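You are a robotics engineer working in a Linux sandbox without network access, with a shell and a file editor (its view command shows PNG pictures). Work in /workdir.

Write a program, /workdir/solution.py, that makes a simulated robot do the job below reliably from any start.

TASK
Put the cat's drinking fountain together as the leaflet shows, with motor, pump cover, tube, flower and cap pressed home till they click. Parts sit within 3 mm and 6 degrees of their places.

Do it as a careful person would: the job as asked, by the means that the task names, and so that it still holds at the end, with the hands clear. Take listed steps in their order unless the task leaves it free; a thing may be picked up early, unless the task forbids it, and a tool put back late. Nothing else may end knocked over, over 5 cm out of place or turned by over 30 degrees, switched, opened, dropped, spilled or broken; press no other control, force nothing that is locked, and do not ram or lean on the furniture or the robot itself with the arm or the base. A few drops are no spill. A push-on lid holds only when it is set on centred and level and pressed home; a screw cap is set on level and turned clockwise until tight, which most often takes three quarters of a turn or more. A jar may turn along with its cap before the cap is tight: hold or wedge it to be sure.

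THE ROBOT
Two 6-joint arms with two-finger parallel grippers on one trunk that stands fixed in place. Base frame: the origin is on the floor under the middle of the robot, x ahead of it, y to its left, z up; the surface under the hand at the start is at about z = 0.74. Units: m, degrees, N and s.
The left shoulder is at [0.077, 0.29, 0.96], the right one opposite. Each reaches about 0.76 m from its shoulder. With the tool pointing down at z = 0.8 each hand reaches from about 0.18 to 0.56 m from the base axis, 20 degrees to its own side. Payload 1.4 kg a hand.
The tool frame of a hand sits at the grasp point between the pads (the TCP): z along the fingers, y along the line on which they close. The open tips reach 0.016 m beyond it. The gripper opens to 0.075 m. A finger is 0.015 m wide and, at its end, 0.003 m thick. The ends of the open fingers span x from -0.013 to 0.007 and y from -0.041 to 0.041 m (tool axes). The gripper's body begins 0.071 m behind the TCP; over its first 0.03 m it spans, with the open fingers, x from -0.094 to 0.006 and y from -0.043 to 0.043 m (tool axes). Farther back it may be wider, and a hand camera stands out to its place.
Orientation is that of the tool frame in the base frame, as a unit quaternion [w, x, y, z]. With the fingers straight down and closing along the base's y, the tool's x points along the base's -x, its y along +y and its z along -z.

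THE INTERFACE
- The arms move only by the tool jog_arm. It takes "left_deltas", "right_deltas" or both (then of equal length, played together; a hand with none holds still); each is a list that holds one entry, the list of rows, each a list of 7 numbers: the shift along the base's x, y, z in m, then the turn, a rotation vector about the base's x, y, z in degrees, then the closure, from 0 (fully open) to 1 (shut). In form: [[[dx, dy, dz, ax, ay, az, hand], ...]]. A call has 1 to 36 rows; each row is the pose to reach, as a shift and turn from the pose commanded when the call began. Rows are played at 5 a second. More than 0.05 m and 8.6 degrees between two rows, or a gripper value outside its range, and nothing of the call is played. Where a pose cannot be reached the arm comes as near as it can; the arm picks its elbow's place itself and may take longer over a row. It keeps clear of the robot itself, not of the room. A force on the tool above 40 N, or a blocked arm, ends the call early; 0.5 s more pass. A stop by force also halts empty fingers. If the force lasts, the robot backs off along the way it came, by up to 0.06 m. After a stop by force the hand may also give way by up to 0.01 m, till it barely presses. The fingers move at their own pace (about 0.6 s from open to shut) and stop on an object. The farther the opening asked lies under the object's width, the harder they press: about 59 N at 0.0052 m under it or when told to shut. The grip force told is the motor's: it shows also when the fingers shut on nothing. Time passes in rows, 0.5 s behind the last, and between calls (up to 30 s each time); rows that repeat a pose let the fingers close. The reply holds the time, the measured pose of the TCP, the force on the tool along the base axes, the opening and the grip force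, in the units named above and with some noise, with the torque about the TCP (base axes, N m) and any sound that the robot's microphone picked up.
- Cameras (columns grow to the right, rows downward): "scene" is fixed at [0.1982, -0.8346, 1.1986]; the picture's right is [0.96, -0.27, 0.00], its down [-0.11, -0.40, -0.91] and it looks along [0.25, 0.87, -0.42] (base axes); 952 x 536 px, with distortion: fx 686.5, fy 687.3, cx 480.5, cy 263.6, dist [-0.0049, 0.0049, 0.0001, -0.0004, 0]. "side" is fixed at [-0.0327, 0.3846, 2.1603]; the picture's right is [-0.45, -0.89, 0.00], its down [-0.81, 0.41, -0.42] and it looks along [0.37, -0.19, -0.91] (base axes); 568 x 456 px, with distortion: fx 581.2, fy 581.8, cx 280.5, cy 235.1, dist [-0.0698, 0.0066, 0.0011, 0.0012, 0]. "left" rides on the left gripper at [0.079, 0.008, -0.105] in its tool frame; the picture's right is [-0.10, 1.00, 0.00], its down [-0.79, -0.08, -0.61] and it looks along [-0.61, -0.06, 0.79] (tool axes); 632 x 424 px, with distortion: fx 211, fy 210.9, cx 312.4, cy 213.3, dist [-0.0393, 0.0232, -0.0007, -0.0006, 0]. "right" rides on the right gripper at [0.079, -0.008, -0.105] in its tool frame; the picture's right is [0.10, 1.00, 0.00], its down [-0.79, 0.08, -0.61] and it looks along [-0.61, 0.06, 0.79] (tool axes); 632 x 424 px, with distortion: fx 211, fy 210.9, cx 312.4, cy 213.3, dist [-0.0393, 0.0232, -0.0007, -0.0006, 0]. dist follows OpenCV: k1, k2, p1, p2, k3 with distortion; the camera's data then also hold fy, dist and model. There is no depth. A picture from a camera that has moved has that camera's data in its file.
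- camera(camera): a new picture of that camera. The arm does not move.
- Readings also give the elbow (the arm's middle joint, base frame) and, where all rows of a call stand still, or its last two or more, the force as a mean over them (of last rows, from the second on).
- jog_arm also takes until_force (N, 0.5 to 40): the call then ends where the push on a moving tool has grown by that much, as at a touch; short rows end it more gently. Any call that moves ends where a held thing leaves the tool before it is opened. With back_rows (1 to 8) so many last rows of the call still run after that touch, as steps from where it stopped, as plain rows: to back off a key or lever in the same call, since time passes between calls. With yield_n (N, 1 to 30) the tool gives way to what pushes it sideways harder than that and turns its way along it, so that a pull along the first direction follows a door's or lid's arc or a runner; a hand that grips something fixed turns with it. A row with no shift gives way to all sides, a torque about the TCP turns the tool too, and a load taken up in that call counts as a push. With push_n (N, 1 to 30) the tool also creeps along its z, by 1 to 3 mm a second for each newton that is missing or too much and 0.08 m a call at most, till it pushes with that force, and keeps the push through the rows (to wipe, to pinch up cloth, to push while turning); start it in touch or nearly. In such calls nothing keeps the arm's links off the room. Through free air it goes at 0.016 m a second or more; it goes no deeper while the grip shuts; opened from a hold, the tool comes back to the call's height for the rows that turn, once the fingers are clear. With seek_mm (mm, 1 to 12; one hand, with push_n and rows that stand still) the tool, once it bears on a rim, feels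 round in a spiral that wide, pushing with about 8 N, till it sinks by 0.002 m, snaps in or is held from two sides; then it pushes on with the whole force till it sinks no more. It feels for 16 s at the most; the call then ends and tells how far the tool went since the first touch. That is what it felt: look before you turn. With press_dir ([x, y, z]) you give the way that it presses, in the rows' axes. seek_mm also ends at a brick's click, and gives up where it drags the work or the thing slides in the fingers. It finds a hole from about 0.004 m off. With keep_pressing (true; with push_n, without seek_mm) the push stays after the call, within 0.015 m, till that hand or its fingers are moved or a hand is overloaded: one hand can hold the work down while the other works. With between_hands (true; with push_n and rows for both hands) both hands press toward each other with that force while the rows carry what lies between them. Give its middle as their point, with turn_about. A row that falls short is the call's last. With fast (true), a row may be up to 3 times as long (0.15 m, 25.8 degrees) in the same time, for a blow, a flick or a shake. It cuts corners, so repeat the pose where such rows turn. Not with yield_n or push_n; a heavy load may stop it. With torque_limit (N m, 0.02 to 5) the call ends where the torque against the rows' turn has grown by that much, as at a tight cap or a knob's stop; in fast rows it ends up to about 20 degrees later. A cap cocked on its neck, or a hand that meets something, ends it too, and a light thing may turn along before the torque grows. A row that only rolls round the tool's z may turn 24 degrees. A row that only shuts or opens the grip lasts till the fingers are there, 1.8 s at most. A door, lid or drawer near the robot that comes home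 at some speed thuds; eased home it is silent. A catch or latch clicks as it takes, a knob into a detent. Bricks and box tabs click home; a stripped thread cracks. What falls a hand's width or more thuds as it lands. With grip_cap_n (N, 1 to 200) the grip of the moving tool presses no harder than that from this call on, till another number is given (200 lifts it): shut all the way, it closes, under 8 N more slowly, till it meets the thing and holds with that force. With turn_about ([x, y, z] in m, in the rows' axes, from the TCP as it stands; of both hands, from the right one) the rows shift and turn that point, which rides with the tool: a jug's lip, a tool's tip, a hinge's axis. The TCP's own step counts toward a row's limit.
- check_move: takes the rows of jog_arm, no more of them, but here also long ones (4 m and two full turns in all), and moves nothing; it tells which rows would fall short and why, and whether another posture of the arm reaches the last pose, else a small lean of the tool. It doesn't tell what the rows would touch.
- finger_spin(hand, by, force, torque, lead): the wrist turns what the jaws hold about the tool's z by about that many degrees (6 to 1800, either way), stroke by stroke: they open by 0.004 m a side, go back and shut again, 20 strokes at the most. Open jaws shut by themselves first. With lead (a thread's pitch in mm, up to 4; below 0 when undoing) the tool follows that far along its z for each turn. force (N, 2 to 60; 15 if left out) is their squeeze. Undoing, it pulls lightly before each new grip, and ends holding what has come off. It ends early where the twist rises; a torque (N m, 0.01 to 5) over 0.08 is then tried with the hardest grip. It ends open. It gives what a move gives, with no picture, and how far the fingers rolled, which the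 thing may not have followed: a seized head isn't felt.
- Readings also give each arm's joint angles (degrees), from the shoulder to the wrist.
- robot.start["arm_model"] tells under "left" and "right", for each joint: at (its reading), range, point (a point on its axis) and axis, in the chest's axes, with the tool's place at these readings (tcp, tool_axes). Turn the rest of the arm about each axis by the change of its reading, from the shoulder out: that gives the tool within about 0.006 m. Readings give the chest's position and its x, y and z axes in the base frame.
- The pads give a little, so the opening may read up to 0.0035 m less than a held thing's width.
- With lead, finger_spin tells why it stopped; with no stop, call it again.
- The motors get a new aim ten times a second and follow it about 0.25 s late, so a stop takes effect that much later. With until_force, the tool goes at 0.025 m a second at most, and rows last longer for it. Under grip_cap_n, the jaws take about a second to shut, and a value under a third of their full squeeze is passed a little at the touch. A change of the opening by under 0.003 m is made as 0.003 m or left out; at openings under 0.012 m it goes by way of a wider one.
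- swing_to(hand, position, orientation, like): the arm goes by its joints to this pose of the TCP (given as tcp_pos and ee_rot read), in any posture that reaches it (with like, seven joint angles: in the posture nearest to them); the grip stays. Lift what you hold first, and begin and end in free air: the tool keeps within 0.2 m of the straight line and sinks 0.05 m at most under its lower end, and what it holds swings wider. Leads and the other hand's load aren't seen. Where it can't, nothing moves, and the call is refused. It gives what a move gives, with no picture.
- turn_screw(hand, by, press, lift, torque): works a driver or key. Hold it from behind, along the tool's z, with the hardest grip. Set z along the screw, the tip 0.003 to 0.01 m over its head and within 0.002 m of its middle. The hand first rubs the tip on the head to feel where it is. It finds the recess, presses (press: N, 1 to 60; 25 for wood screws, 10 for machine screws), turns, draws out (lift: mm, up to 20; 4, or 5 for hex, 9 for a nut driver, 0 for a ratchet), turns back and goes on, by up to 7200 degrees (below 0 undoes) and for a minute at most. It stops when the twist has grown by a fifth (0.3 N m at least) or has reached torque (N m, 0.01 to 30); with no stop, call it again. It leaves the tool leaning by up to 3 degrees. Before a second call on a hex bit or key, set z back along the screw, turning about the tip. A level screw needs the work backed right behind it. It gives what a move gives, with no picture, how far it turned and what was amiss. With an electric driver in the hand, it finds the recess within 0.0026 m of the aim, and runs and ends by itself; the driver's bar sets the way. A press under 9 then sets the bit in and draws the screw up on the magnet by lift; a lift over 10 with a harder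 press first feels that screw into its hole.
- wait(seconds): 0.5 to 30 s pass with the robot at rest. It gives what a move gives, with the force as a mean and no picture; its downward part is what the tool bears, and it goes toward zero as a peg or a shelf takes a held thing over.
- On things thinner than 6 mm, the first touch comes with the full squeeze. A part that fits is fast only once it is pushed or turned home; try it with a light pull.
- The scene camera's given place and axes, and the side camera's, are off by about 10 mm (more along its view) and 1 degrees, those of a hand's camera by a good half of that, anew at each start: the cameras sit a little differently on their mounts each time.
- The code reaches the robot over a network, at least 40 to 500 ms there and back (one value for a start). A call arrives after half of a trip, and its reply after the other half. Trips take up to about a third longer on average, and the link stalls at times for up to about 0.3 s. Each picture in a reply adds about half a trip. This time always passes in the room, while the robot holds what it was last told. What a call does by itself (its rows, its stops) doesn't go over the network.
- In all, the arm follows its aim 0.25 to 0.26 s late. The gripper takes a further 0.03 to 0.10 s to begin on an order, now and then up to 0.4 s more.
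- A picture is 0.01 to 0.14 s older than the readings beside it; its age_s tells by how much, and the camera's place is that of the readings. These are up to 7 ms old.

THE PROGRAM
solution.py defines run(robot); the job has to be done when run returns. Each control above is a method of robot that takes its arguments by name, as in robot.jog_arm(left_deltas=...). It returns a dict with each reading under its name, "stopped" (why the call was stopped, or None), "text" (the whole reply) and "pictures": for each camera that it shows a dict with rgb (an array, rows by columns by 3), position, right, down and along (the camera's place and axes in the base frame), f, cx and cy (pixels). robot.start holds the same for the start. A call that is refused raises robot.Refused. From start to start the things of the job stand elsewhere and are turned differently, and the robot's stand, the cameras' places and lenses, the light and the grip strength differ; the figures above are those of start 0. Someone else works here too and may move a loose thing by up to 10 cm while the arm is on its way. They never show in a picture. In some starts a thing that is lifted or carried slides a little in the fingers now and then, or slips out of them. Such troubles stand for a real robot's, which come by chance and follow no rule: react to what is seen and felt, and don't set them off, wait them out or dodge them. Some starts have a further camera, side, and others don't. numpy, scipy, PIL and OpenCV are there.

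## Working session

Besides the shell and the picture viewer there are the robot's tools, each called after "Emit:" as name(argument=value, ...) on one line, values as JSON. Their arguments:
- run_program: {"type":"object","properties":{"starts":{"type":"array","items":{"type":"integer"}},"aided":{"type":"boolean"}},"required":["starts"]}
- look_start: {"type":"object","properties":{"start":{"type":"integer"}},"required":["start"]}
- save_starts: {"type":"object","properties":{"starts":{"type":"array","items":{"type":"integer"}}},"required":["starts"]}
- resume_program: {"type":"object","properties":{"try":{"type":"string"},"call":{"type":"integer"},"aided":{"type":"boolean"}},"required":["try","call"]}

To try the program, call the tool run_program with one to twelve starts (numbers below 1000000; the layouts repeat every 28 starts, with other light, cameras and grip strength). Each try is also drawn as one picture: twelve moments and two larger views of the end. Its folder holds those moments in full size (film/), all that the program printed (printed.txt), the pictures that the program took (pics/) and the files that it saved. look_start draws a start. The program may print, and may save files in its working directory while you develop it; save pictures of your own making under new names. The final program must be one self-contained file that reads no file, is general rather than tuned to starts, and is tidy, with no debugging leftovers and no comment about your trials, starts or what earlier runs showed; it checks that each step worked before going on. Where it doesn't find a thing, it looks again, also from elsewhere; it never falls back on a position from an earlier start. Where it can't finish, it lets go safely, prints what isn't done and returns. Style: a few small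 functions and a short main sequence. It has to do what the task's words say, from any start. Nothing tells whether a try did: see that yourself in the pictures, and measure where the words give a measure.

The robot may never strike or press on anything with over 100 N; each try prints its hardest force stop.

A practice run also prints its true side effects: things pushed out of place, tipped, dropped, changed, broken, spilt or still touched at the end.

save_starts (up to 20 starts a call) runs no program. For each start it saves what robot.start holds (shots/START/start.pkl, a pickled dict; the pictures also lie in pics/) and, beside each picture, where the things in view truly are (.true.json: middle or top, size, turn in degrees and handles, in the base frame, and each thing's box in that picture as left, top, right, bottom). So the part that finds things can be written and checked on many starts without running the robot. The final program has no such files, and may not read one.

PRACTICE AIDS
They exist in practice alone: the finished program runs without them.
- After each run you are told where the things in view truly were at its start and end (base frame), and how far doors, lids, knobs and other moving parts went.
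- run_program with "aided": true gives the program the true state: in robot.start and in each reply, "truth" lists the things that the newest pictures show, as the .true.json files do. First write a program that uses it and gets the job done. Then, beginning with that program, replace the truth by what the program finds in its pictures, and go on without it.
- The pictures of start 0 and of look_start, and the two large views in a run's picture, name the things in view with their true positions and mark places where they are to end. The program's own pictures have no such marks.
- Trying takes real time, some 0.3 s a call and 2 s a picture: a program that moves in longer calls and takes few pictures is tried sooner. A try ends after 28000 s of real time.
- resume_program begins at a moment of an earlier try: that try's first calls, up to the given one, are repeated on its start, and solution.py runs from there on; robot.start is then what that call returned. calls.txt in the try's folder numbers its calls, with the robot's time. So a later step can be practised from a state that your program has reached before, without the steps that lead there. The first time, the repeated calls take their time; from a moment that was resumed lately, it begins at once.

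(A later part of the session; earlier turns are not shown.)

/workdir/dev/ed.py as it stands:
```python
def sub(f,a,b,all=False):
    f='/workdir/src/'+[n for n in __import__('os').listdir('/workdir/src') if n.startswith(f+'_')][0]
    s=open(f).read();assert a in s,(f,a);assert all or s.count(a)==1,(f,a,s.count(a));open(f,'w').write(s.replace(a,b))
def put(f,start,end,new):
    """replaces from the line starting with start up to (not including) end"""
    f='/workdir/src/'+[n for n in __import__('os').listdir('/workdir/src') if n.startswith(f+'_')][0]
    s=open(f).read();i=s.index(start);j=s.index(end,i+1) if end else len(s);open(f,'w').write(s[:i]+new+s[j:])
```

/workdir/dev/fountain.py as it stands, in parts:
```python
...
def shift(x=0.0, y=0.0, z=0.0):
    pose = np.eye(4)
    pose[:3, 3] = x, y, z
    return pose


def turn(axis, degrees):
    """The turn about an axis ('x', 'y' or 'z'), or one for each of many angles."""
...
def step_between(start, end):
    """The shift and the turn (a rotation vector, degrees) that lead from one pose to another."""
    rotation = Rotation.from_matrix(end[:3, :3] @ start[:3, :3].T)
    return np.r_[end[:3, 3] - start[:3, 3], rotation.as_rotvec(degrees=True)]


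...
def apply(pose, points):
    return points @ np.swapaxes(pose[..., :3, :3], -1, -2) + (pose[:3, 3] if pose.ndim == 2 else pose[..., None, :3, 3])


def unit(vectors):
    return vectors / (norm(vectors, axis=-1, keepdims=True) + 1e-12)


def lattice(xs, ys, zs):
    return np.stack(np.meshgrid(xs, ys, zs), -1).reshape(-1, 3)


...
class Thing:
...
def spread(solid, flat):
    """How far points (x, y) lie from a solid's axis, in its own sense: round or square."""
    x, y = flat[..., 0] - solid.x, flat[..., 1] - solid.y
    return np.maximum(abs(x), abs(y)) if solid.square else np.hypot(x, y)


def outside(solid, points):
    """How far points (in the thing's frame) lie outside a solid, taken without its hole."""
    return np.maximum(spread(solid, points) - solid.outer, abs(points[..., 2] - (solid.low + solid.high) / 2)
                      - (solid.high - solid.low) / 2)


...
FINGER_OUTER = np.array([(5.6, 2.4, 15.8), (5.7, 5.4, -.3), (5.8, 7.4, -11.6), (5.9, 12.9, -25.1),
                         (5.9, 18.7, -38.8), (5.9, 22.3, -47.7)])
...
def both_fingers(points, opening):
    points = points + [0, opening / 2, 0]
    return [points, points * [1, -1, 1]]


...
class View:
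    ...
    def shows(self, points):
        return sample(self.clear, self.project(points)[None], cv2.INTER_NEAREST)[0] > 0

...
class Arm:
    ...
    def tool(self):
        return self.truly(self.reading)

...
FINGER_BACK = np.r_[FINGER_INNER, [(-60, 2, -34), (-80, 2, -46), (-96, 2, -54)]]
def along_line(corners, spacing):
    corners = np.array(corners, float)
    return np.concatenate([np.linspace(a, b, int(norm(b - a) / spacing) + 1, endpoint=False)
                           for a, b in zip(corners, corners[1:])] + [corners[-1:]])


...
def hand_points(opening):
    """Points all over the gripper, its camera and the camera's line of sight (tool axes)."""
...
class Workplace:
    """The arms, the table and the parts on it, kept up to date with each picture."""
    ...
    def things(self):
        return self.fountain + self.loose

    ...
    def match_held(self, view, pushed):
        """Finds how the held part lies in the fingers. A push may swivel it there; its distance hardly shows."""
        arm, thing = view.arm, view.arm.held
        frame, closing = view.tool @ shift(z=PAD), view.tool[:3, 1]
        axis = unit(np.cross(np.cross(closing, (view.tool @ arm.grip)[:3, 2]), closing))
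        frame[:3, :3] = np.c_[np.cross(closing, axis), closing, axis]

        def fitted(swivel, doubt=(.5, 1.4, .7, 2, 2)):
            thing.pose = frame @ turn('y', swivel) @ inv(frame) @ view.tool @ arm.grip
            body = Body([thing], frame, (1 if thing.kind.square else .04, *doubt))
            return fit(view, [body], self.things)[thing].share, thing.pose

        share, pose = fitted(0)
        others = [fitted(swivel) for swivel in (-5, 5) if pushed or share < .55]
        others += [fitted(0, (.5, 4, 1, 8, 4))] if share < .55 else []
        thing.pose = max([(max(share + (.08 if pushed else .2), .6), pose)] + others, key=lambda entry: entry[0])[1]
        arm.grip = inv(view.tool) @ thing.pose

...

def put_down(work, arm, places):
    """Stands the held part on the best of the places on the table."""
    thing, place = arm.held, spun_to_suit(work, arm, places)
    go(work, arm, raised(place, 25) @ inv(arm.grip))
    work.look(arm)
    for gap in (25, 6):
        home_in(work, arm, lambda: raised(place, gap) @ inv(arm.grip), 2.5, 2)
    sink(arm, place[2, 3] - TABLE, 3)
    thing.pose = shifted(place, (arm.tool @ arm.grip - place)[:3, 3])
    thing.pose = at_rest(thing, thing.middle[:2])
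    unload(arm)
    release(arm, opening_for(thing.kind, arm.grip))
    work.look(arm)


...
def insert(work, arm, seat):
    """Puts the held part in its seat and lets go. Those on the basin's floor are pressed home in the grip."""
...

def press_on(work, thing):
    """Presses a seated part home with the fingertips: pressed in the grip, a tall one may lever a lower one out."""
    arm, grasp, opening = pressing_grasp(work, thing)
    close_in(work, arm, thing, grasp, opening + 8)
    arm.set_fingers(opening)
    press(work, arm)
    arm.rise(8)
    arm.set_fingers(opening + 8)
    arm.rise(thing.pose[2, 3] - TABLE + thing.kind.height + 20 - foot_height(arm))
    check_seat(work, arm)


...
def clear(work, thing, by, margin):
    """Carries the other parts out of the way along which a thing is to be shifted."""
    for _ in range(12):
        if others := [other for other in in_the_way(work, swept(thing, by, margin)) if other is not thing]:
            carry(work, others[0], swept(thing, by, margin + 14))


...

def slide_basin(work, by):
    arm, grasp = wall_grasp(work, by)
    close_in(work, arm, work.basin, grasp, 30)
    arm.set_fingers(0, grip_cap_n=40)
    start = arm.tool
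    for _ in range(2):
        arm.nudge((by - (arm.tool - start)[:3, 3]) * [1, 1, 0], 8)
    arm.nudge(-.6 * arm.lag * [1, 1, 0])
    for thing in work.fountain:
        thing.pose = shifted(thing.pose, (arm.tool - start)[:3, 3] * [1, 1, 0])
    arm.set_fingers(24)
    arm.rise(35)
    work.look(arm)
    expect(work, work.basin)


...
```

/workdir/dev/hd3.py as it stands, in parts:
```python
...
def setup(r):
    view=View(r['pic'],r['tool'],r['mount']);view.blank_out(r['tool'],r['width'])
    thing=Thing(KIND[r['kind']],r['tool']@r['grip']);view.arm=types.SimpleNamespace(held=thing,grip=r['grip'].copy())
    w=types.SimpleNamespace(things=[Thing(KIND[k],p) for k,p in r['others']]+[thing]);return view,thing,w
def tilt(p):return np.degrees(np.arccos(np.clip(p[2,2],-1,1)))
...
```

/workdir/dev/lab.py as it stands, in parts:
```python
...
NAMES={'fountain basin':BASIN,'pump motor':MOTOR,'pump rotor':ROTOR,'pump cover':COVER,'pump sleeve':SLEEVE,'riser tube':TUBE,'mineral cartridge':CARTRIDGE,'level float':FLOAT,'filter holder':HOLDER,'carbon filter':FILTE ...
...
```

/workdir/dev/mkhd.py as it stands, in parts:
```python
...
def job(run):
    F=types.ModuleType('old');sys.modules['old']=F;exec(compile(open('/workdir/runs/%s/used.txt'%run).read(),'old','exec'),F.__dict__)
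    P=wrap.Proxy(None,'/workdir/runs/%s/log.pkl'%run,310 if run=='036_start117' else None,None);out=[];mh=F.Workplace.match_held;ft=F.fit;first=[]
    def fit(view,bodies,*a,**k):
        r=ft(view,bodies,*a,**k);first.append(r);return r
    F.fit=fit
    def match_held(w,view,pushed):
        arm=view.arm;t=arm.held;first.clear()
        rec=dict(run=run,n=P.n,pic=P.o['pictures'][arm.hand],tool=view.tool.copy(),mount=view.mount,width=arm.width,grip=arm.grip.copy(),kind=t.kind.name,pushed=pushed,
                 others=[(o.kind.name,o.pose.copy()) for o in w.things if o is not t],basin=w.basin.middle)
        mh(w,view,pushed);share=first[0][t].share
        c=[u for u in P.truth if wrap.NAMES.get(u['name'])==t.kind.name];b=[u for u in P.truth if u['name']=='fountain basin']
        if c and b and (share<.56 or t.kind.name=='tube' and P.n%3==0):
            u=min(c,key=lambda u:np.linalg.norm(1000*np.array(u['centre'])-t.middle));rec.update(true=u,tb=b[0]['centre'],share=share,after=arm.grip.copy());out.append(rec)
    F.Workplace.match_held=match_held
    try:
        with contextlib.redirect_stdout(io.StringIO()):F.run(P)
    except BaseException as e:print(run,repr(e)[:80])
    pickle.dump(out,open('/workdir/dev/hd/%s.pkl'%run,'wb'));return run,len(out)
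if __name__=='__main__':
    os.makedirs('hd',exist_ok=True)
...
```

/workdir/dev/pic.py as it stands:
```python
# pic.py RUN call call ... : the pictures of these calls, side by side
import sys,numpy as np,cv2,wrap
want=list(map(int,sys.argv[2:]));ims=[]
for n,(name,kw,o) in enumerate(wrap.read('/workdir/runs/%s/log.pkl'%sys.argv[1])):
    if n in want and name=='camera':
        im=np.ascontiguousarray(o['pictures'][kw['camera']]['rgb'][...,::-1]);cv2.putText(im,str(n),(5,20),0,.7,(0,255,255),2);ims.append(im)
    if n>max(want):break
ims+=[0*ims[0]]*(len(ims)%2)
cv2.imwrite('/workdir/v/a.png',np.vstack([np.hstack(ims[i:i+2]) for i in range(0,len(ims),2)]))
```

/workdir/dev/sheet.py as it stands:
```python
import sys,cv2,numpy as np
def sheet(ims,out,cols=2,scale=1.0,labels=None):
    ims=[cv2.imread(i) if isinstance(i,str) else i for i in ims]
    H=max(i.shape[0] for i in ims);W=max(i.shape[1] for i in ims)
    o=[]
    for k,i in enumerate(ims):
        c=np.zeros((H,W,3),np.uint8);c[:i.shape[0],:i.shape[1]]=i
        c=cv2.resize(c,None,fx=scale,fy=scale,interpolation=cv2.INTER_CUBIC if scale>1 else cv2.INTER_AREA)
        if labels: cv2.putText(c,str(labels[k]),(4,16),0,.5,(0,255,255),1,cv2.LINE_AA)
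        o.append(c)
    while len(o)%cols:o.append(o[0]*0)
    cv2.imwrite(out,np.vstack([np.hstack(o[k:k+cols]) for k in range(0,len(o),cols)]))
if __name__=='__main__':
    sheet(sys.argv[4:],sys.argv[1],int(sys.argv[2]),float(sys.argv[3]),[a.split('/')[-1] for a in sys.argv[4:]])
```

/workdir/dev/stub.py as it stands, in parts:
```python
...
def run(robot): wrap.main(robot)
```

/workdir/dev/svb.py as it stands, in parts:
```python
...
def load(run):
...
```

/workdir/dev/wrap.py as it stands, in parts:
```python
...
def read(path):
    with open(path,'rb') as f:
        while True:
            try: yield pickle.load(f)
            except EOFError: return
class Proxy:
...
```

```bash
cd /workdir/dev; cat > hd4.py <<'E'
from hd3 import *
def scan(r,dx):
    view,thing,w=setup(r);arm=view.arm
    frame, closing = view.tool @ shift(z=PAD), view.tool[:3, 1]
    axis = unit(np.cross(np.cross(closing, (view.tool @ arm.grip)[:3, 2]), closing))
    frame[:3, :3] = np.c_[np.cross(closing, axis), closing, axis]
    out=[];best=[]
    for sw in range(-20,21,5):
        thing.pose = frame @ turn('y', sw) @ inv(frame) @ view.tool @ arm.grip
        m=fit(view,[Body([thing],frame,(dx,.5,1.4,.7,2,2))],w.things)[thing]
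        out.append('%2d/%-2d'%(100*m.share,tilt(thing.pose)));best.append((m.share,m.count,thing.middle))
    s,c,mid=max(best,key=lambda e:e[0])
    return out,c,1000*(np.array(r['true']['centre'])-r['tb'])-(mid-r['basin'])
for f in sorted(glob.glob('hd/*.pkl')):
    last=None
    for r in pickle.load(open(f,'rb')):
        if r['share']<.47 and r['share']>0 and r['kind'] not in('dish','filter holder') and ((r['kind'],r['true']['tilt']//3)!=last or r['kind']=='tube'):
            o,c,e=scan(r,2.5);print(r['run'][:3],r['run'][9:],r['n'],r['kind'][:6],'true',r['true']['tilt'],'%.2f'%r['share'],*o,'n',c,e);last=r['kind'],r['true']['tilt']//3
E
timeout 300 env PYTHONPATH=.:$PYTHONPATH python hd4.py
```

```text
027 55 290 tube true 13 0.46 27/19 29/15 31/8  27/3  35/0  60/4  71/10 49/16 37/16 n 61 [-0.5 -2.7  1.4]
027 55 734 filter true 0 0.28 33/18 47/10 79/2  88/0  90/0  78/0  44/7  33/11 17/19 n 102 [-0.7  0.9 -1.4]
028 58 730 filter true 0 0.22 27/21 31/12 38/7  84/0  85/0  77/1  43/9  44/9  20/20 n 103 [ 1.9 -1.6  0.3]
028 58 823 flower true 16 0.24 26/19 24/14 31/10 22/4  39/0  49/4  41/9  34/14 43/18 n 49 [3.5 2.9 0.1]
028 58 836 flower true 18 0.36 29/19 25/15 32/9  33/5  30/1  45/6  40/8  39/15 44/18 n 52 [2.7 1.8 1.3]
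028 58 871 flower true 17 0.32 34/19 32/14 26/9  28/5  30/0  35/5  48/8  33/14 32/19 n 50 [3.  3.4 0.1]
028 67 143 motor true 1 0.43 18/19 36/10 46/6  51/4  48/1  44/5  33/8  28/13 24/19 n 90 [-3.   1.9 -0.2]
028 69 246 tube true 12 0.21  9/19 35/14 31/9  25/4  14/0  69/6  75/11 58/12 43/18 n 36 [1.9 2.6 4.4]
028 69 248 tube true 11 0.27 15/19 36/12 31/8  41/4  25/1  45/6  81/11 64/11 40/18 n 37 [ 0.2 -2.5  2.1]
028 69 250 tube true 11 0.40 13/17 33/12 34/8  38/4  69/3  50/6  89/11 61/15 32/18 n 38 [-0.6 -0.5  2.2]
028 71 89 motor true 1 0.34 27/20 20/13 34/6  39/3  38/1  36/7  34/10 38/13 27/19 n 88 [-2.3  3.   0.5]
028 71 781 cap true 0 0.35 59/20 55/15 57/10 71/4  69/0  68/4  71/8  50/13 24/19 n 24 [ 3.7 -3.9 -1. ]
029 76 874 flower true 14 0.43 39/19 43/15 40/11 40/4  38/0  41/6  43/10 47/12 30/18 n 60 [2.6 1.  1. ]
029 79 216 sleeve true 4 0.26 30/21 42/12 66/5  89/4  90/4  62/0  41/5  28/11 24/19 n 156 [ 0.6 -1.8 -3.8]
029 79 219 sleeve true 6 0.25 29/21 44/13 56/7  90/6  64/3  50/0  28/8  19/13 21/20 n 154 [-0.9 -1.5 -1.7]
029 79 236 sleeve true 1 0.23 20/19 19/14 45/7  75/1  86/0  30/5  25/10 21/14 22/19 n 97 [1.2 0.8 0.8]
036 116 622 filter true 0 0.29 29/19 39/10 72/2  78/1  81/0  82/0  43/6  29/13 19/19 n 102 [ 1.  -1.9 -0.8]
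036 117 294 tube true 11 0.17 46/20 32/15 43/10 40/8  20/1  37/5  24/10 54/13 43/20 n 87 [-3.3  3.6  0.7]
036 117 296 tube true 11 0.15 42/22 38/16 26/12 31/5  33/0  39/5  67/12 55/13 46/18 n 85 [-0.6  2.  -0.4]
036 117 298 tube true 11 0.13 41/20 28/16 13/10 35/5  43/0  42/5  75/11 57/12 28/20 n 83 [-0.3  1.1  0.3]
036 122 599 filter true 0 0.31 28/20 36/13 80/2  84/1  92/0  76/0  50/7  28/11 20/19 n 103 [-1.5 -4.8 -0.1]
036 122 718 filter true 8 0.44 56/22 64/14 87/7  86/6  69/1  56/3  50/5  26/14 28/17 n 72 [-0.5 -4.3  0.1]
036 122 835 filter true 1 0.18 23/18 30/13 35/8  50/5  21/0  27/6  48/13 45/17 40/18 n 99 [ 0.6 -0.8 -2.7]
036 125 183 sleeve true 1 0.36 32/19 35/11 59/4  58/3  86/0  68/1  30/9  31/15 40/22 n 147 [-0.5 -4.7 -2.1]
```

```bash
cd /workdir/dev; for r in 036_start116 036_start120 036_start126; do grep -n "TROUBLE" ../runs/$r/trace.txt | cut -c1-100; done; n=$(grep "TROUBLE" ../runs/036_start120/trace.txt | head -1 | sed 's/#\([0-9]*\).*/\1/'); ./q 036_start120 $((n-9)) $((n+2)) 150; echo;  n=$(grep "TROUBLE" ../runs/036_start126/trace.txt | head -1 | sed 's/#\([0-9]*\).*/\1/'); ./q 036_start126 $((n-9)) $((n+2)) 150
```

```text
957:#815 TROUBLE Trouble the filter does not go into its seat
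152:#121 TROUBLE Blocked the left hand met something
1057:#867 TROUBLE Blocked the right hand met something
#112 l release [457.6 67.5 813.2] L[-1.9 0.5 1.8] F -1.2 w 32.7 
#112 CHECK_SEAT left
#113 @l [-0.1 0.3 -0.8 0.3 0.1 0.] basi 589/70 filt 31/68
#113 seated rotor off [-0. 1. -0.2] ([0.76, 0.789], 0, -108.0) -3.0 check 70/1.00 0.7 [-0.5 0.1 -0.2 0.5 -0.8 -0.1] due 0
#113 SEARCH 
#113 NEXT_MOVE pump cover[361.8 -51.7 756.9] None
#113 plan left lean 10 r 462 joints [48. 58. 67. 51. 97. 29.] to [0. 0. 32.] True
#113 PICK left pump cover[361.8 -51.7 756.9] [-1.8 0.5 24.8]
#114 l travel [358.9 -50.5 847.7] L[-0.9 -0.2 1.1] F -0.1 w 32.7 
#115 l set_fingers [359.4 -50.7 848.2] L[-0.5 0.2 -0.5] F 0.4 w 55.8 
#116 @l [-0.1 -0.3 -1. -0.1 0.2 -0.1] basi 580/80
#117 l steer [359.2 -51.5 790.7] L[0.2 1.4 -1.5] F 0.4 w 55.8 
#118 @l [-0.8 0.6 1.2 -0. 0.3 0.] basi 390/80
#119 l steer [359.6 -54.1 766.8] L[0.3 4.9 -3.1] F 3.0 w 55.4 
#120 l steer [359.5 -53.9 765.5] L[0.5 8.3 -3.7] F 4.6 w 55.4 
#121 l relax [358.9 -56.4 762.6] L[0.7 2.5 -1.2] F 0.6 w 55.8 
#121 TROUBLE Blocked the left hand met something
#121 SEARCH 
#121 NEXT_MOVE pump cover[361.6 -51. 756.9] None
#121 plan left lean 10 r 461 joints [49. 58. 68. 50. 88. -29.] to [0. 0. 32.] True
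#121 PICK left pump cover[361.6 -51. 756.9] [-0.5 1.8 24.8]
#122 l travel [363.2 -47.7 826.6] L[-1.4 1.1 -1.2] F 0.6 w 55.8 
#123 l set_fingers [363.2 -47.7 826.5] L[0. 0. 0.1] F 0.5 w 55.8 

#858 r steer [469.5 -54.3 760.6] L[-3.9 -0.6 -2.8] F 2.4 w 37.4 
#859 @r [1.4 0.1 -0.5 0. 0.2 -0.1] basi 143/73
#860 r steer [469.2 -54.7 759.7] L[-4.6 1.3 -0.9] F 0.9 w 37.4 
#861 r steer [467.6 -55. 761.5] L[-3.7 3.4 -0.6] F 0.9 w 37.2 
#862 r steer [468. -54.6 761.1] L[-3.1 5.1 -0.] F 1.4 w 37.2 
#863 r steer [468.2 -54.2 760.7] L[-2.7 6.5 0.8] F 0.6 w 37.2 
#864 r steer [468. -53.4 761.5] L[-2.1 7.1 0.9] F 0.6 w 37.0 
#865 @r [-0.1 -1.4 -0.4 -0.3 0.1 0.] basi 144/83
#866 r steer [467.4 -54.6 761.] L[-0.6 8.4 1.6] F 0.5 w 37.0 
#867 r relax [468.3 -55. 760.5] L[-0.9 0.3 1.8] F -0.3 w 37.4 
#867 TROUBLE Blocked the right hand met something
#867 SEARCH 
#867 NEXT_MOVE cap[473.4 -52. 747.7] None
#867 plan right lean -5 r 482 joints [25. 63. 59. 56. 84. 71.] to [344. -108. 740.] False
#867 PICK right cap[473.4 -52. 747.7] [0.7 -0.7 21.]
#868 r travel [472.2 -51.1 871.7] L[1. -1.3 -0.2] F -0.2 w 37.6 
#869 r set_fingers [472.2 -51.1 871.7] L[0. 0. 0.] F -0.0 w 37.6 
```

```bash
cd /workdir/dev; timeout 200 env PYTHONPATH=.:$PYTHONPATH python pic.py 036_start120 116 118; cp ../v/a.png ../v/b.png;  timeout 200 env PYTHONPATH=.:$PYTHONPATH python pic.py 036_start126 857 859; python -c "
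import cv2,numpy as np
cv2.imwrite('/workdir/v/a.png',np.vstack([cv2.imread('/workdir/v/b.png'),cv2.imread('/workdir/v/a.png')]))"; ./q 036_start126 850 857 150; ./q 036_start116 735 815 130 | grep -v "steer" | head -70
```

```text
#850 l travel [304.7 414.1 971.3] L[-2.3 0.4 -0.9] F -0.7 w 25.1 
#851 r travel [470.3 -56.3 872.1] L[-0.4 1.8 -1.1] F -0.2 w 20.5 
#852 r set_fingers [470.4 -56.5 872.2] L[-0.1 0.2 -0.1] F -0.1 w 37.6 
#853 @r [-0.6 -0.4 2.8 -0. -0.3 0.] basi 683/83
#854 r steer [470.4 -54.7 788.1] L[-0.2 0.4 -1.6] F 0.8 w 37.6 
#855 @r [1. -0.5 -0. -0.1 -0.2 -0.1] basi 388/61
#856 r steer [472.3 -53.5 762.7] L[-2.5 -0.3 -2.9] F 3.1 w 37.4 
#857 r steer [471.8 -53.9 762.3] L[-4.3 -0.6 -3.7] F 2.2 w 37.4 
#737 @l [0.3 0.6 -0.9 0.1 0. 0.] h0.79 e[2.6 -2.9 -1.1] f68.2/67 t0.6/1 basi 1000/79
#741 @l [0.2 0.3 0.7 -0. 0.1 0.] h0.78 e[3. -2.7 -1.] f73.2/71 t0.1/2 basi 1006/81
#741 SINK left 62 6
#742 l sink [510.3 12.7 828.1] L[1.9 -0.1 -3.5] F 0.5 w 40.6 e[3.3 -2.4 -0.8] f69.0/67 t0.1/2
#743 l sink [510.9 12.7 826.5] L[1.3 -0.1 -5.4] F 5.4 w 40.6 e[2.7 -3.4 -1.2] f67.4/66 t0.1/2
#744 l sink [510.1 12.6 825.3] L[-2.9 2.9 -8.4] F 9.2 w 40.6 e[3.5 -3.3 -0.] f66.2/66 t0.2/2
#745 l sink [509.9 12.5 824.6] L[-6.6 5.2 -11.5] F 10.3 w 40.6 e[3.7 -3.2 0.7] f65.5/66 t0.2/2
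#746 l unload [510.5 12.5 825.9] L[-1.5 1.9 -6.7] F 5.2 w 40.6 e[3.1 -3.2 -0.6] f66.8/66 t0.1/2
#747 l unload [510.6 11.7 826.3] L[1.6 1. -3.5] F 4.7 w 40.6 e[3. -2.4 -1.] f67.2/66 t0.2/2
#748 @l [0.1 0.1 0.6 0. -0. -0.] h0.79 e[2.8 -2.6 -1.6] f67.8/66 t0.1/2 basi 998/81
#749 l enter [511. 11.7 828.4] L[1.2 1.1 -1.1] F -0.6 w 40.6 e[2.5 -2.5 -2.2] f69.4/67 t0.0/2
#753 @l [-0.1 -0.2 -1.2 -0. -0.1 0.] h0.80 e[3.2 -2.4 -1.3] f72.5/71 t0.1/2 basi 999/78
#759 @l [-0.5 -0.6 -0.1 -0.1 -0.3 -0.] h0.77 e[2.9 -2.1 -1.] f71.1/70 t0.5/1 basi 950/80
#762 @l [-0.2 -0.2 0.2 -0. 0.1 -0.] h0.81 e[2.9 -2.2 -1.7] f73.8/72 t0.3/1 basi 1000/79
#768 @l [0.7 1. 0.4 -0. 0. 0.] h0.80 e[3. -2.4 -1.6] f74.8/73 t0.5/1 basi 1006/79
#774 @l [-0.2 -0.1 -0.8 -0. -0.1 0.] h0.78 e[3.2 -2.6 -1.5] f70.7/69 t0.3/1 basi 961/80
#780 @l [-0.1 -0.2 0.1 -0. -0.1 -0.] h0.80 e[2.7 -2.5 -1.] f72.2/71 t0.2/1 basi 976/79
#783 @l [-0.2 -0.3 0.7 0. -0. -0.] h0.80 e[2.8 -2.9 -1.] f75.1/74 t0.4/1 basi 1010/80
#789 @l [0. -0.3 0.1 0. 0. 0.] h0.76 e[3.3 -2.1 -1.5] f75.6/74 t0.3/2 basi 1001/79
#789 SINK left 62 6
#790 l sink [503.1 17.8 827.6] L[2.6 -0.8 -1.4] F 0.5 w 40.6 e[3.1 -1.3 -1.3] f68.4/67 t0.1/2
#791 l sink [504. 17.7 824.5] L[1.7 -0.7 -1.6] F 0.2 w 40.6 e[3.2 -2.2 -1.2] f65.3/64 t0.1/2
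#792 l sink [504.4 18.1 823.7] L[1.3 -1.1 -3.4] F 5.2 w 40.6 e[2.8 -2.6 -0.5] f64.6/63 t0.1/2
#793 l sink [503.4 17.5 823.] L[-3.3 2.7 -6.4] F 5.2 w 40.6 e[3.8 -2. 0.2] f63.9/63 t0.1/2
#794 l sink [503.3 17.7 822.3] L[-3.2 2.5 -8.2] F 8.4 w 40.6 e[3.9 -2.2 0.9] f63.2/63 t0.1/2
#795 l unload [503.6 17.2 823.2] L[-0.5 1.3 -4.5] F 4.5 w 40.6 e[3.6 -1.7 0.] f64.1/63 t0.1/2
#796 l unload [504.2 18.1 824.1] L[1.4 -1.1 -2.3] F 2.5 w 40.6 e[3. -2.6 -0.9] f65.0/63 t0.2/2
#797 @l [-0. -0.1 -0.1 -0.1 -0.1 0.] h0.81 e[3. -2.4 -0.8] f64.9/63 t0.4/2 basi 936/78
#798 l enter [503.8 17.7 825.8] L[1.8 -0.8 -0.1] F -0.3 w 40.6 e[3.5 -2.1 -1.6] f66.7/65 t0.3/2
#801 @l [0.2 0.4 -0.1 0.1 0.1 -0.] h0.78 e[2.9 -3. -1.3] f67.4/66 t0.4/1 basi 991/80
#807 @l [0.2 0.4 -0.4 0.1 0.1 0.] h0.78 e[3.1 -2.9 -1.3] f67.5/66 t0.3/2 basi 976/80
#807 SINK left 62 6
#808 l sink [507.2 15.1 825.7] L[0.3 -1.3 -1.9] F 1.1 w 40.6 e[2.4 -2.9 -0.5] f66.6/66 t0.3/2
#809 l sink [507.1 15.2 825.2] L[0.4 -1.4 -3.9] F 7.4 w 40.6 e[2.5 -3. -0.] f66.2/66 t0.3/2
#810 l sink [506. 15.3 824.6] L[-6.8 3.2 -7.9] F 5.1 w 40.6 e[3.6 -3.1 0.6] f65.6/65 t0.4/2
#811 l sink [506.3 15.5 824.1] L[-4.9 1.7 -9.4] F 9.9 w 40.6 e[3.3 -3.3 1.1] f65.1/65 t0.3/2
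#812 l unload [506.4 15.2 824.8] L[-1.9 0.3 -4.9] F 5.5 w 40.6 e[3.2 -3. 0.4] f65.8/65 t0.4/2
#813 l unload [506.8 14.2 826.1] L[0.6 -0.4 -2.4] F 0.3 w 40.6 e[2.8 -2. -0.9] f67.1/66 t0.3/2
#814 @l [0.2 0.1 0.5 0. -0.1 0.] h0.76 e[2.4 -2.2 -1.5] f67.6/66 t0.5/2 basi 982/79
#815 l enter [507.1 14.6 828.7] L[0.5 -0.7 -0.5] F -0.5 w 40.6 e[2.3 -2.5 -1.6] f69.7/68 t0.5/2
#815 TROUBLE Trouble the filter does not go into its seat
#815 LET_GO left
```

View /workdir/v/a.png

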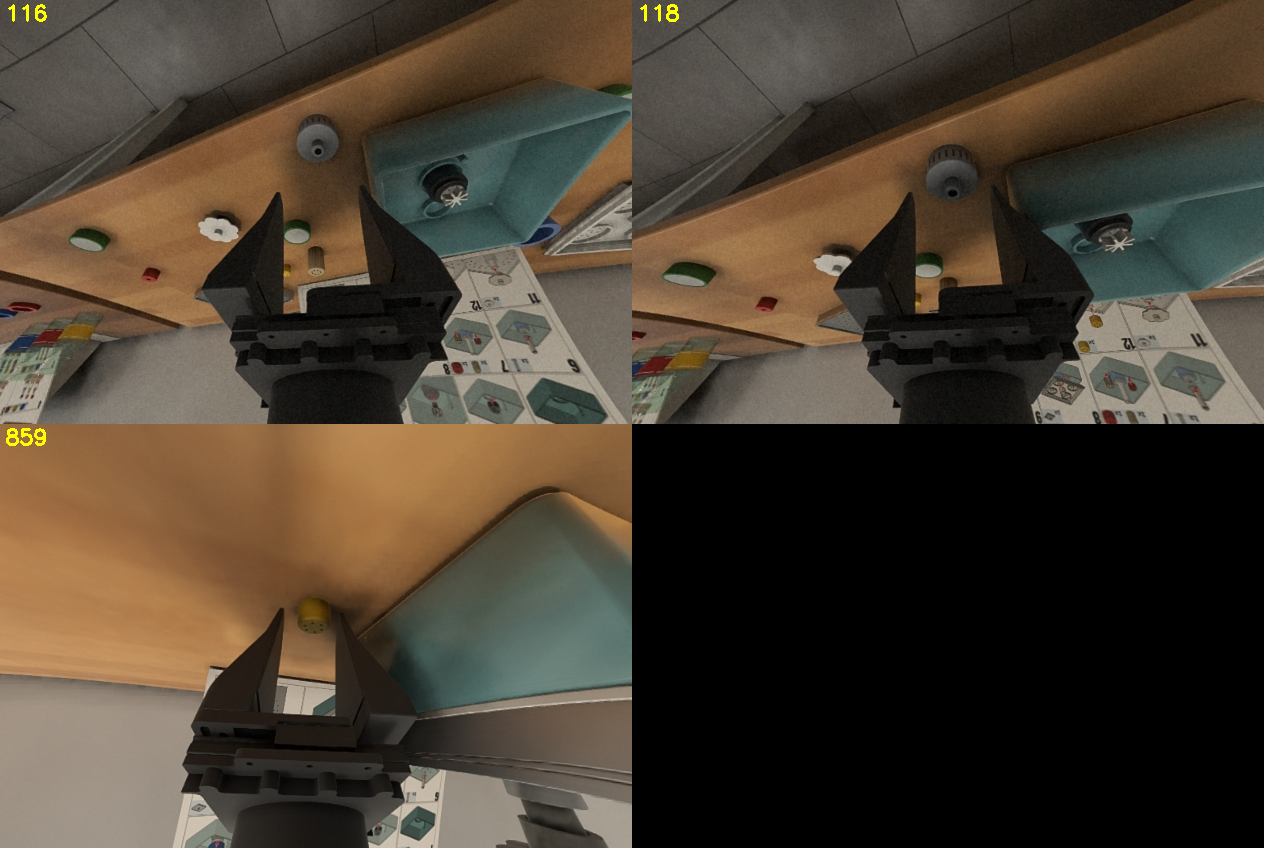

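```bash
cd /workdir/dev; cat > /tmp/e1.py <<'E'
import sys;sys.path.insert(0,'/workdir/dev')
from ed import *
put('h',"        def fitted(swivel, doubt=","        thing.pose = max([(max(share","""        def fitted(swivel, slide=0, play=(1.4, .7, 2, 2)):
            thing.pose = frame @ turn('y', swivel) @ inv(frame) @ view.tool @ arm.grip
            body = Body([thing], frame, (slide + (1 if thing.kind.square else .04), .5, *play))
            return fit(view, [body], self.things)[thing].share - .003 * abs(swivel) * bool(slide), thing.pose

        share, pose = fitted(0)
        others = [fitted(swivel) for swivel in (-5, 5) if pushed or share < .55]
        if share < .55:
            others += [fitted(0, play=(4, 1, 8, 4))] + [fitted(swivel, 2.5) for swivel in range(-20, 21, 5)]
""")
sub('h','"""Finds how the held part lies in the fingers. A push may swivel it there; its distance hardly shows."""','"""Finds how the held part lies in the fingers. It may swivel or slide there; its distance hardly shows."""')
E
python /tmp/e1.py; cat > hd5.py <<'E'
from hd3 import *
for f in sorted(glob.glob('hd/*.pkl')):
    for r in pickle.load(open(f,'rb')):
        view,thing,w=setup(r);Workplace.match_held(w,view,r['pushed']);old=Thing(thing.kind,r['tool']@r['after'])
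        e=lambda t:1000*(np.array(r['true']['centre'])-r['tb'])-(t.middle-r['basin'])
        if norm(step_between(old.pose,thing.pose))>1:print(r['run'][:3],r['run'][9:],r['n'],r['kind'][:8],'P'*r['pushed'],'%.2f'%r['share'],'tilt',r['true']['tilt'],'old %.0f new %.0f'%(tilt(old.pose),tilt(thing.pose)),e(old),e(thing))
E
timeout 500 env PYTHONPATH=.:$PYTHONPATH python hd5.py
```

```text
027 55 290 tube  0.46 tilt 13 old 4 new 11 [-0.6 -5.2  5. ] [-0.5 -2.7  1.4]
027 55 293 tube  0.48 tilt 9 old 8 new 8 [ 1.2 -2.4 -1.7] [ 1.  -1.6  0.5]
027 55 734 filter  0.28 tilt 0 old 2 new 0 [ 1.2 -1.  -3.7] [-0.7  0.9 -1.4]
028 58 730 filter  0.22 tilt 0 old 2 new 1 [ 3.5 -2.1 -0.5] [ 1.9 -1.6  0.3]
028 58 827 flower  0.38 tilt 17 old 0 new 1 [-0.6 -0.8 -0.4] [-0.2 -0.8 -0.5]
028 58 842 flower P 0.29 tilt 18 old 1 new 1 [-0.5 -0.8  0.7] [-0.6 -1.2  1.8]
028 58 849 flower  0.28 tilt 18 old 0 new 1 [-0.6 -1.2 -0.8] [-0.5 -0.9  1.2]
028 58 854 flower  0.26 tilt 18 old 1 new 1 [-0.5 -0.7  0.7] [-0.5 -0.6  1.2]
028 58 858 flower  0.32 tilt 18 old 1 new 0 [-1.2 -0.7 -0.9] [-1.4 -0.7 -0.5]
028 58 871 flower  0.32 tilt 17 old 0 new 1 [-1.2  0.3 -0.2] [-0.9  0.2 -1.1]
028 58 875 flower  0.28 tilt 17 old 1 new 0 [-0.7 -0.5 -0.3] [-0.9 -0.6 -0.1]
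028 58 887 flower  0.36 tilt 15 old 0 new 0 [ 2.4 -3.  -1.6] [ 2.3 -3.1 -1.5]
028 58 893 flower  0.38 tilt 15 old 0 new 1 [-1.1 -0.4  0.6] [-1.2 -0.5  1.1]
028 58 901 flower  0.41 tilt 15 old 0 new 1 [ 0.  -0.9 -0.4] [ 0.1 -0.7 -0.7]
028 58 912 flower  0.37 tilt 16 old 1 new 2 [ 0.4 -1.6 -1.1] [ 0.5 -1.4 -1.2]
028 58 919 flower P 0.42 tilt 16 old 1 new 0 [-0.7 -0.9  0. ] [-0.8 -1.2  0.8]
028 58 924 flower  0.33 tilt 15 old 0 new 1 [-0.2 -1.7 -0.7] [ 0.  -1.5 -0.8]
028 58 940 flower  0.37 tilt 16 old 0 new 1 [ 0.5 -2.9  0.6] [ 0.3 -3.   0.9]
028 58 1013 flower P 0.52 tilt 5 old 5 new 1 [1.6 0.8 0. ] [ 0.8  0.5 -0.3]
028 67 274 sleeve  0.49 tilt 2 old 1 new 1 [-2.2  2.1 -0.1] [-1.4  1.1 -0.4]
028 67 276 sleeve  0.50 tilt 3 old 3 new 2 [-1.7  1.2  0. ] [-0.6 -0.  -1. ]
028 67 278 sleeve  0.50 tilt 1 old 1 new 1 [ 0.  -0.1  0.6] [ 1.1 -1.4 -0.6]
028 69 246 tube  0.21 tilt 12 old 0 new 12 [2.  6.7 5.2] [1.9 2.6 4.4]
028 69 248 tube  0.27 tilt 11 old 1 new 12 [0.4 1.2 3. ] [ 0.2 -2.5  2.1]
028 69 250 tube  0.40 tilt 11 old 2 new 11 [-0.3  2.9  2.9] [-0.6 -0.5  2.2]
029 76 874 flower P 0.43 tilt 14 old 7 new 1 [ 1.2 -0.3  0.1] [ 0.2 -1.   0.5]
029 76 890 flower P 0.53 tilt 11 old 5 new 1 [0.4 0.1 0.6] [-0.7 -0.7  1. ]
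029 79 216 sleeve  0.26 tilt 4 old 2 new 4 [-3.1  2.2 -6.4] [ 0.6 -1.8 -3.8]
029 79 219 sleeve  0.25 tilt 6 old 1 new 6 [-4.3  2.7 -4.5] [-0.9 -1.5 -1.7]
029 79 222 sleeve  0.19 tilt 7 old 0 new 7 [-3.4  3.9 -2.9] [-0.4 -0.4  0.1]
029 79 236 sleeve P 0.23 tilt 1 old 2 new 0 [-2.3  6.5 -1.2] [1.2 0.8 0.7]
029 79 243 sleeve  0.24 tilt 1 old 1 new 1 [ 2.  -2.5 -3.6] [ 5.2 -8.2 -1.1]
036 116 622 filter  0.29 tilt 0 old 1 new 0 [ 3.3 -2.6 -2.4] [ 0.5 -1.8 -0.4]
036 116 852 filter  0.39 tilt 0 old 1 new 1 [ 2.  -0.8 -3.2] [-0.7 -0.4 -0.8]
036 117 296 tube  0.15 tilt 11 old 1 new 12 [ 5.  -7.5  0.2] [-0.6  2.1 -0.4]
036 117 298 tube  0.13 tilt 11 old 0 new 19 [ 5.  -7.9  0.9] [-2.4  5.5 -0.5]
036 122 433 cartridg P 0.00 tilt 0 old 0 new 20 [0.8 0.9 0.3] [ 0.5 -2.3  1.1]
036 122 599 filter  0.31 tilt 0 old 1 new 1 [ 1.3 -3.9 -2.6] [-1.6 -4.8 -0.1]
```

```bash
cd /workdir/dev; cat > mkct.py <<'E'
# records the hand's poses near the fountain from logged runs
import sys,os,types,pickle,glob,numpy as np,wrap,io,contextlib
from multiprocessing import Pool
def job(run):
    F=types.ModuleType('old');sys.modules['old']=F;exec(compile(open('/workdir/runs/%s/used.txt'%run).read(),'old','exec'),F.__dict__)
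    P=wrap.Proxy(None,'/workdir/runs/%s/log.pkl'%run,None,None);out=[];S={};wi=F.Workplace.__init__;mv=F.Arm.move
    def init(w,r):wi(w,r);S['w']=w
    F.Workplace.__init__=init
    def move(arm,*a,**k):
        mv(arm,*a,**k);w=S['w'];fs=[f.function for f in __import__('inspect').stack(0)]
        if w.fountain:out.append((P.n,arm.tool,arm.width,arm.lag.copy(),arm.push,[(t.kind.name,t.pose.copy()) for t in w.fountain],arm.held and arm.held.kind.name,[f for f in fs if f in('pick','enter','press_on','put_down','insert','slide_basin','sink','steer')]))
    F.Arm.move=move
    try:
        with contextlib.redirect_stdout(io.StringIO()):F.run(P)
    except BaseException as e:print(run,repr(e)[:80])
    pickle.dump(out,open('/workdir/dev/ct/%s.pkl'%run,'wb'));return run,len(out)
if __name__=='__main__':
    os.makedirs('ct',exist_ok=True)
    for r in Pool(2,maxtasksperchild=1).imap(job,sys.argv[1:]):print(*r,flush=True)
E
timeout 570 env PYTHONPATH=.:$PYTHONPATH python mkct.py 036_start120 036_start126 036_start124 036_start125 036_start127 036_start116 2>&1 | tail -30
```

```text
036_start120 561
036_start126 662
036_start124 End('replay ends at 634: camera')
036_start124 421
036_start125 465
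036_start127 596
036_start116 828
```

```bash
cd /workdir/dev; cat > /tmp/e1.py <<'E'
import sys;sys.path.insert(0,'/workdir/dev')
from ed import *
put('h',"        def fitted(swivel, slide=0","        thing.pose = max([(max(share","""        def fitted(swivel, slide=0, play=(1.4, .7, 2, 2)):
            thing.pose = frame @ turn('y', swivel) @ inv(frame) @ view.tool @ arm.grip
            body = Body([thing], frame, (max(slide, 1 if thing.kind.square else .04), .5, *play))
            count, share = fit(view, [body], self.things)[thing]
            return share * min(count / 20, 1) - .002 * abs(swivel) * slide, thing.pose

        share, pose = fitted(0)
        others = [fitted(swivel) for swivel in (-5, 5) if pushed or share < .55]
        if share < .55:
            others += [fitted(0, play=(4, 1, 8, 4))] + [fitted(swivel, 2.5) for swivel in range(-16, 17, 4)]
""")
E
python /tmp/e1.py; cat > hd5.py <<'E'
from hd3 import *
ft=F.fit;L=[]
def fit(*a,**k):
    r=ft(*a,**k);t=a[1][0].things[0];L.append((t.pose,r[t]));return r
F.fit=fit
for f in sorted(glob.glob('hd/*.pkl')):
    for r in pickle.load(open(f,'rb')):
        L.clear();view,thing,w=setup(r);Workplace.match_held(w,view,r['pushed']);old=Thing(thing.kind,L[0][0]);k=[p is thing.pose for p,m in L].index(True)
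        e=lambda t:1000*(np.array(r['true']['centre'])-r['tb'])-(t.middle-r['basin'])
        if k:print(r['run'][:3],r['run'][9:],r['n'],r['kind'][:8],'P'*r['pushed'],'%.2f'%r['share'],'k',k,'%d/%.2f'%L[k][1],'tilt',r['true']['tilt'],'old %.0f new %.0f'%(tilt(old.pose),tilt(thing.pose)),e(old),e(thing))
E
timeout 500 env PYTHONPATH=.:$PYTHONPATH python hd5.py
```

```text
027 55 290 tube  0.46 k 10 60/0.75 tilt 13 old 4 new 11 [-0.6 -5.2  5. ] [-0.5 -2.6  1.6]
027 55 293 tube  0.48 k 2 62/0.82 tilt 9 old 2 new 8 [ 1.1 -5.   1.4] [ 1.2 -2.4 -1.7]
027 55 734 filter  0.28 k 8 102/0.90 tilt 0 old 0 new 0 [ 1.5 -0.5 -0.9] [-0.7  0.9 -1.4]
027 55 898 dish  0.33 k 3 406/0.73 tilt 1 old 3 new 0 [-2.3 -2.3 -1.5] [-2.5 -2.3  2.2]
028 58 730 filter  0.22 k 8 103/0.85 tilt 0 old 1 new 1 [ 3.4 -2.1 -0.1] [ 1.9 -1.6  0.3]
028 67 274 sleeve  0.49 k 8 150/0.73 tilt 2 old 1 new 1 [-2.2  2.1 -0.1] [-1.4  1.1 -0.4]
028 67 276 sleeve  0.50 k 8 152/0.72 tilt 3 old 3 new 2 [-1.7  1.2  0. ] [-0.6 -0.  -1. ]
028 67 278 sleeve  0.50 k 8 153/0.76 tilt 1 old 1 new 1 [ 0.  -0.1  0.6] [ 1.1 -1.4 -0.6]
028 67 535 filter h  0.23 k 3 1036/0.71 tilt 1 old 1 new 2 [ 2.6 -1.5 -2.5] [ 2.5 -1.5 -0.6]
028 67 813 dish  0.53 k 3 500/0.92 tilt 1 old 1 new 1 [ 0.4 -1.9  3.1] [ 2.2 -1.8  3.1]
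028 67 842 dish  0.39 k 3 450/0.81 tilt 1 old 1 new 0 [ 1.  -1.8 -5.7] [ 1.2 -1.9  0.3]
028 69 246 tube  0.21 k 11 41/0.78 tilt 12 old 0 new 12 [2.  6.7 5.2] [1.9 2.6 4.5]
028 69 248 tube  0.27 k 11 41/0.85 tilt 11 old 1 new 12 [0.4 1.2 3. ] [ 0.1 -2.6  2.2]
028 69 250 tube  0.40 k 8 75/0.69 tilt 11 old 2 new 3 [-0.3  2.9  2.9] [-0.4  4.8  3.2]
028 71 781 cap  0.35 k 3 24/0.73 tilt 0 old 0 new 7 [ 4.9 -4.3 -1.3] [ 5.  -4.3 -2. ]
029 79 216 sleeve  0.26 k 8 156/0.90 tilt 4 old 2 new 4 [-3.1  2.2 -6.4] [ 0.6 -1.8 -3.8]
029 79 219 sleeve  0.25 k 7 151/0.91 tilt 6 old 1 new 6 [-4.3  2.7 -4.5] [-0.9 -1.5 -1.7]
029 79 222 sleeve  0.19 k 7 151/0.92 tilt 7 old 0 new 7 [-3.4  3.9 -2.9] [-0.4 -0.4  0.1]
029 79 236 sleeve P 0.23 k 8 97/0.87 tilt 1 old 2 new 0 [-2.3  6.5 -1.2] [1.2 0.8 0.8]
029 79 243 sleeve  0.24 k 7 137/0.80 tilt 1 old 1 new 1 [ 2.  -2.5 -3.6] [ 5.2 -8.2 -1.1]
029 79 253 sleeve P 0.32 k 3 76/0.60 tilt 0 old 4 new 1 [-1.9  4.4 -1.8] [-1.9  4.7  6.5]
029 79 504 filter h  0.34 k 3 1032/0.93 tilt 1 old 3 new 0 [-1.2 -1.7 -8. ] [-1.  -1.4 -4.1]
036 116 622 filter  0.29 k 8 104/0.81 tilt 0 old 1 new 0 [ 3.1 -2.8  0.2] [ 0.5 -1.8 -0.4]
036 116 852 filter  0.39 k 8 102/0.96 tilt 0 old 1 new 1 [ 1.8 -1.  -0.1] [-0.7 -0.4 -0.8]
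036 117 294 tube  0.17 k 10 78/0.69 tilt 11 old 1 new 7 [ 2.3 -6.5  1.3] [-1.7  0.2  1. ]
036 117 296 tube  0.15 k 12 88/0.75 tilt 11 old 1 new 13 [ 5.  -7.5  0.2] [-0.6  2.7 -0.5]
036 117 298 tube  0.13 k 12 72/0.86 tilt 11 old 0 new 16 [ 5.  -7.9  0.9] [-1.6  3.4 -0.1]
036 122 599 filter  0.31 k 8 103/0.92 tilt 0 old 1 new 1 [ 1.1 -3.4  0.2] [-1.5 -4.8 -0.1]
036 122 718 filter P 0.44 k 1 70/0.86 tilt 8 old 1 new 6 [ 0.2 -5.9 -2. ] [ 0.1 -5.7 -1.3]
036 122 835 filter  0.18 k 3 118/0.74 tilt 1 old 3 new 1 [-3.4 -0.7 -5.5] [-3.5 -0.8  0.6]
036 125 183 sleeve  0.36 k 8 147/0.86 tilt 1 old 1 new 0 [-0.8 -4.4 -5.4] [-0.5 -4.7 -2.1]
```

```bash
cd /workdir/dev; cat > ct1.py <<'E'
from lab import *
KIND={k.name:k for k in NAMES.values()}
def extra(opening):
    back=lambda z:[np.interp(-z,-FINGER_BACK[1:,2],FINGER_BACK[1:,0]),np.interp(-z,-FINGER_BACK[1:,2],FINGER_BACK[1:,1])+4,z]
    L=[along_line([p,back(p[2])],9) for p in FINGER_OUTER[3:]]+[along_line([(7,23,z),(-94,8,z)],9) for z in(-54,-66)]
    return np.concatenate(both_fingers(np.concatenate(L),opening))
def gap(points,things):
    best=(99,None)
    for k,p in things:
        q=apply(inv(p),points)
        for s in KIND[k].solids:
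            sp=spread(s,q);d=np.maximum(outside(s,q),s.inner-sp if s.inner else -99);i=d.argmin()
            if d[i]<best[0]:best=(d[i],i)
    return best
for f in sorted(glob.glob('ct/*.pkl')):
    for n,tool,width,lag,push,things,held,fs in pickle.load(open(f,'rb')):
        if tool[2,3]>880:continue
        things=[t for t in things if t[0] in('basin','dish','filter holder')]
        h=hand_points(round(width));h=h[(h[:,2]<-15)&((h[:,0]<10)|(h[:,2]<-100))];x=extra(width)
        a,i=gap(apply(tool,h),things);b,j=gap(apply(tool,x),things)
        if min(a,b)<3.5 and 'slide_basin' not in fs:print(f[6:-4],n,held,fs[:2],'old %.1f'%a,h[i].round(),'new %.1f'%b,x[j].round(),'lag',lag,'F',push)
E
timeout 500 env PYTHONPATH=.:$PYTHONPATH python ct1.py | cut -c1-170 | awk 'NR<=70'
```

```text
_start126 862 None ['steer', 'pick'] old 3.5 [-27.  46. -66.] new 8.1 [-77.  29. -54.] lag [-3.1  5.1 -0. ] F 1.4
_start126 863 None ['steer', 'pick'] old 3.5 [-27.  46. -66.] new 8.0 [-77.  29. -54.] lag [-2.7  6.5  0.8] F 0.62
_start126 864 None ['steer', 'pick'] old 3.0 [-27.  46. -66.] new 7.8 [-69.  30. -54.] lag [-2.1  7.1  0.9] F 0.59
```

```bash
cd /workdir/dev; cat > ct2.py <<'E'
from ct1 import *
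E
sed -i 's/^for f in sorted(glob.glob(.ct/if __name__=="__main__":\n  for f in sorted(glob.glob("ct/; s/ct\/\*.pkl.)):/ct\/*.pkl")):/' ct1.py; cat >> ct2.py <<'E'
def dense(opening):
    P=np.r_[FINGER_OUTER,FINGER_INNER,FINGER_ROOT];from scipy.spatial import ConvexHull
    H=ConvexHull(P);w=np.random.default_rng(0).dirichlet([.5]*3,600);pts=np.concatenate([w@P[s] for s in H.simplices])
    return np.concatenate(both_fingers(pts,opening)+[lattice(np.arange(-94,7,2),np.arange(-46,47,2),[-66])])
for run,ns in(('036_start120',range(117,122)),('036_start126',range(854,868))):
    for n,tool,width,lag,push,things,held,fs in pickle.load(open('ct/%s.pkl'%run,'rb')):
        if n not in ns:continue
        things=[t for t in things if t[0] in('basin','dish','filter holder')]
        h=hand_points(round(width));x=dense(width);e=extra(width)
        a,i=gap(apply(tool,h),things);b,j=gap(apply(tool,x),things);c,k=gap(apply(tool,e),things)
        print(n,'old %.1f'%a,h[i].round(),'extra %.1f'%c,e[k].round(),'hull %.1f'%b,x[j].round(),'lag',lag,'F',push,'w',width)
E
timeout 500 env PYTHONPATH=.:$PYTHONPATH python ct2.py | cut -c1-170
```

```text
117 old 11.6 [ 6. 32. 16.] extra 8.2 [-10.  38. -25.] hull 5.6 [ -6.  40. -24.] lag [ 0.2  1.4 -1.5] F 0.4 w 55.800000000000004
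119 old 13.7 [ 6. 34. -6.] extra 4.8 [-10.  47. -48.] hull 3.9 [ -9.  47. -47.] lag [ 0.3  4.9 -3.1] F 2.97 w 55.4
120 old 13.9 [ 6. 34. -6.] extra 3.7 [-10.  47. -48.] hull 2.9 [-10.  46. -47.] lag [ 0.5  8.3 -3.7] F 4.56 w 55.4
121 old 15.0 [  6.  35. -12.] extra 5.4 [-10.  47. -48.] hull 4.7 [ -9.  48. -51.] lag [ 0.7  2.5 -1.2] F 0.62 w 55.800000000000004
854 old 13.8 [  6.  46. -66.] extra 14.0 [-35.  34. -48.] hull 13.3 [  2.  46. -66.] lag [-0.2  0.4 -1.6] F 0.84 w 37.6
856 old 4.9 [-27.  46. -66.] extra 9.3 [-69.  30. -54.] hull 3.4 [-34.  46. -66.] lag [-2.5 -0.3 -2.9] F 3.1 w 37.400000000000006
857 old 5.3 [-27.  46. -66.] extra 9.7 [-69.  30. -54.] hull 3.4 [-36.  46. -66.] lag [-4.3 -0.6 -3.7] F 2.16 w 37.400000000000006
858 old 5.4 [-44.  46. -66.] extra 9.6 [-77.  29. -54.] hull 3.6 [-38.  46. -66.] lag [-3.9 -0.6 -2.8] F 2.35 w 37.400000000000006
860 old 4.3 [-44.  46. -66.] extra 8.9 [-77.  29. -54.] hull 2.4 [-38.  46. -66.] lag [-4.6  1.3 -0.9] F 0.89 w 37.400000000000006
861 old 4.0 [-27.  46. -66.] extra 8.3 [-77.  29. -54.] hull 2.0 [-36.  46. -66.] lag [-3.7  3.4 -0.6] F 0.9 w 37.199999999999996
862 old 3.5 [-27.  46. -66.] extra 8.1 [-77.  29. -54.] hull 1.6 [-36.  46. -66.] lag [-3.1  5.1 -0. ] F 1.4 w 37.199999999999996
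863 old 3.5 [-27.  46. -66.] extra 8.0 [-77.  29. -54.] hull 1.6 [-36.  46. -66.] lag [-2.7  6.5  0.8] F 0.62 w 37.199999999999996
864 old 3.0 [-27.  46. -66.] extra 7.8 [-69.  30. -54.] hull 1.5 [-34.  46. -66.] lag [-2.1  7.1  0.9] F 0.59 w 37.0
866 old 5.4 [-44.  46. -66.] extra 10.8 [-77.  29. -54.] hull 4.1 [-40.  46. -66.] lag [-0.6  8.4  1.6] F 0.54 w 37.0
867 old 5.9 [-44.  46. -66.] extra 12.1 [-77.  29. -54.] hull 5.6 [-42.  46. -66.] lag [-0.9  0.3  1.8] F -0.32 w 37.400000000000006
```

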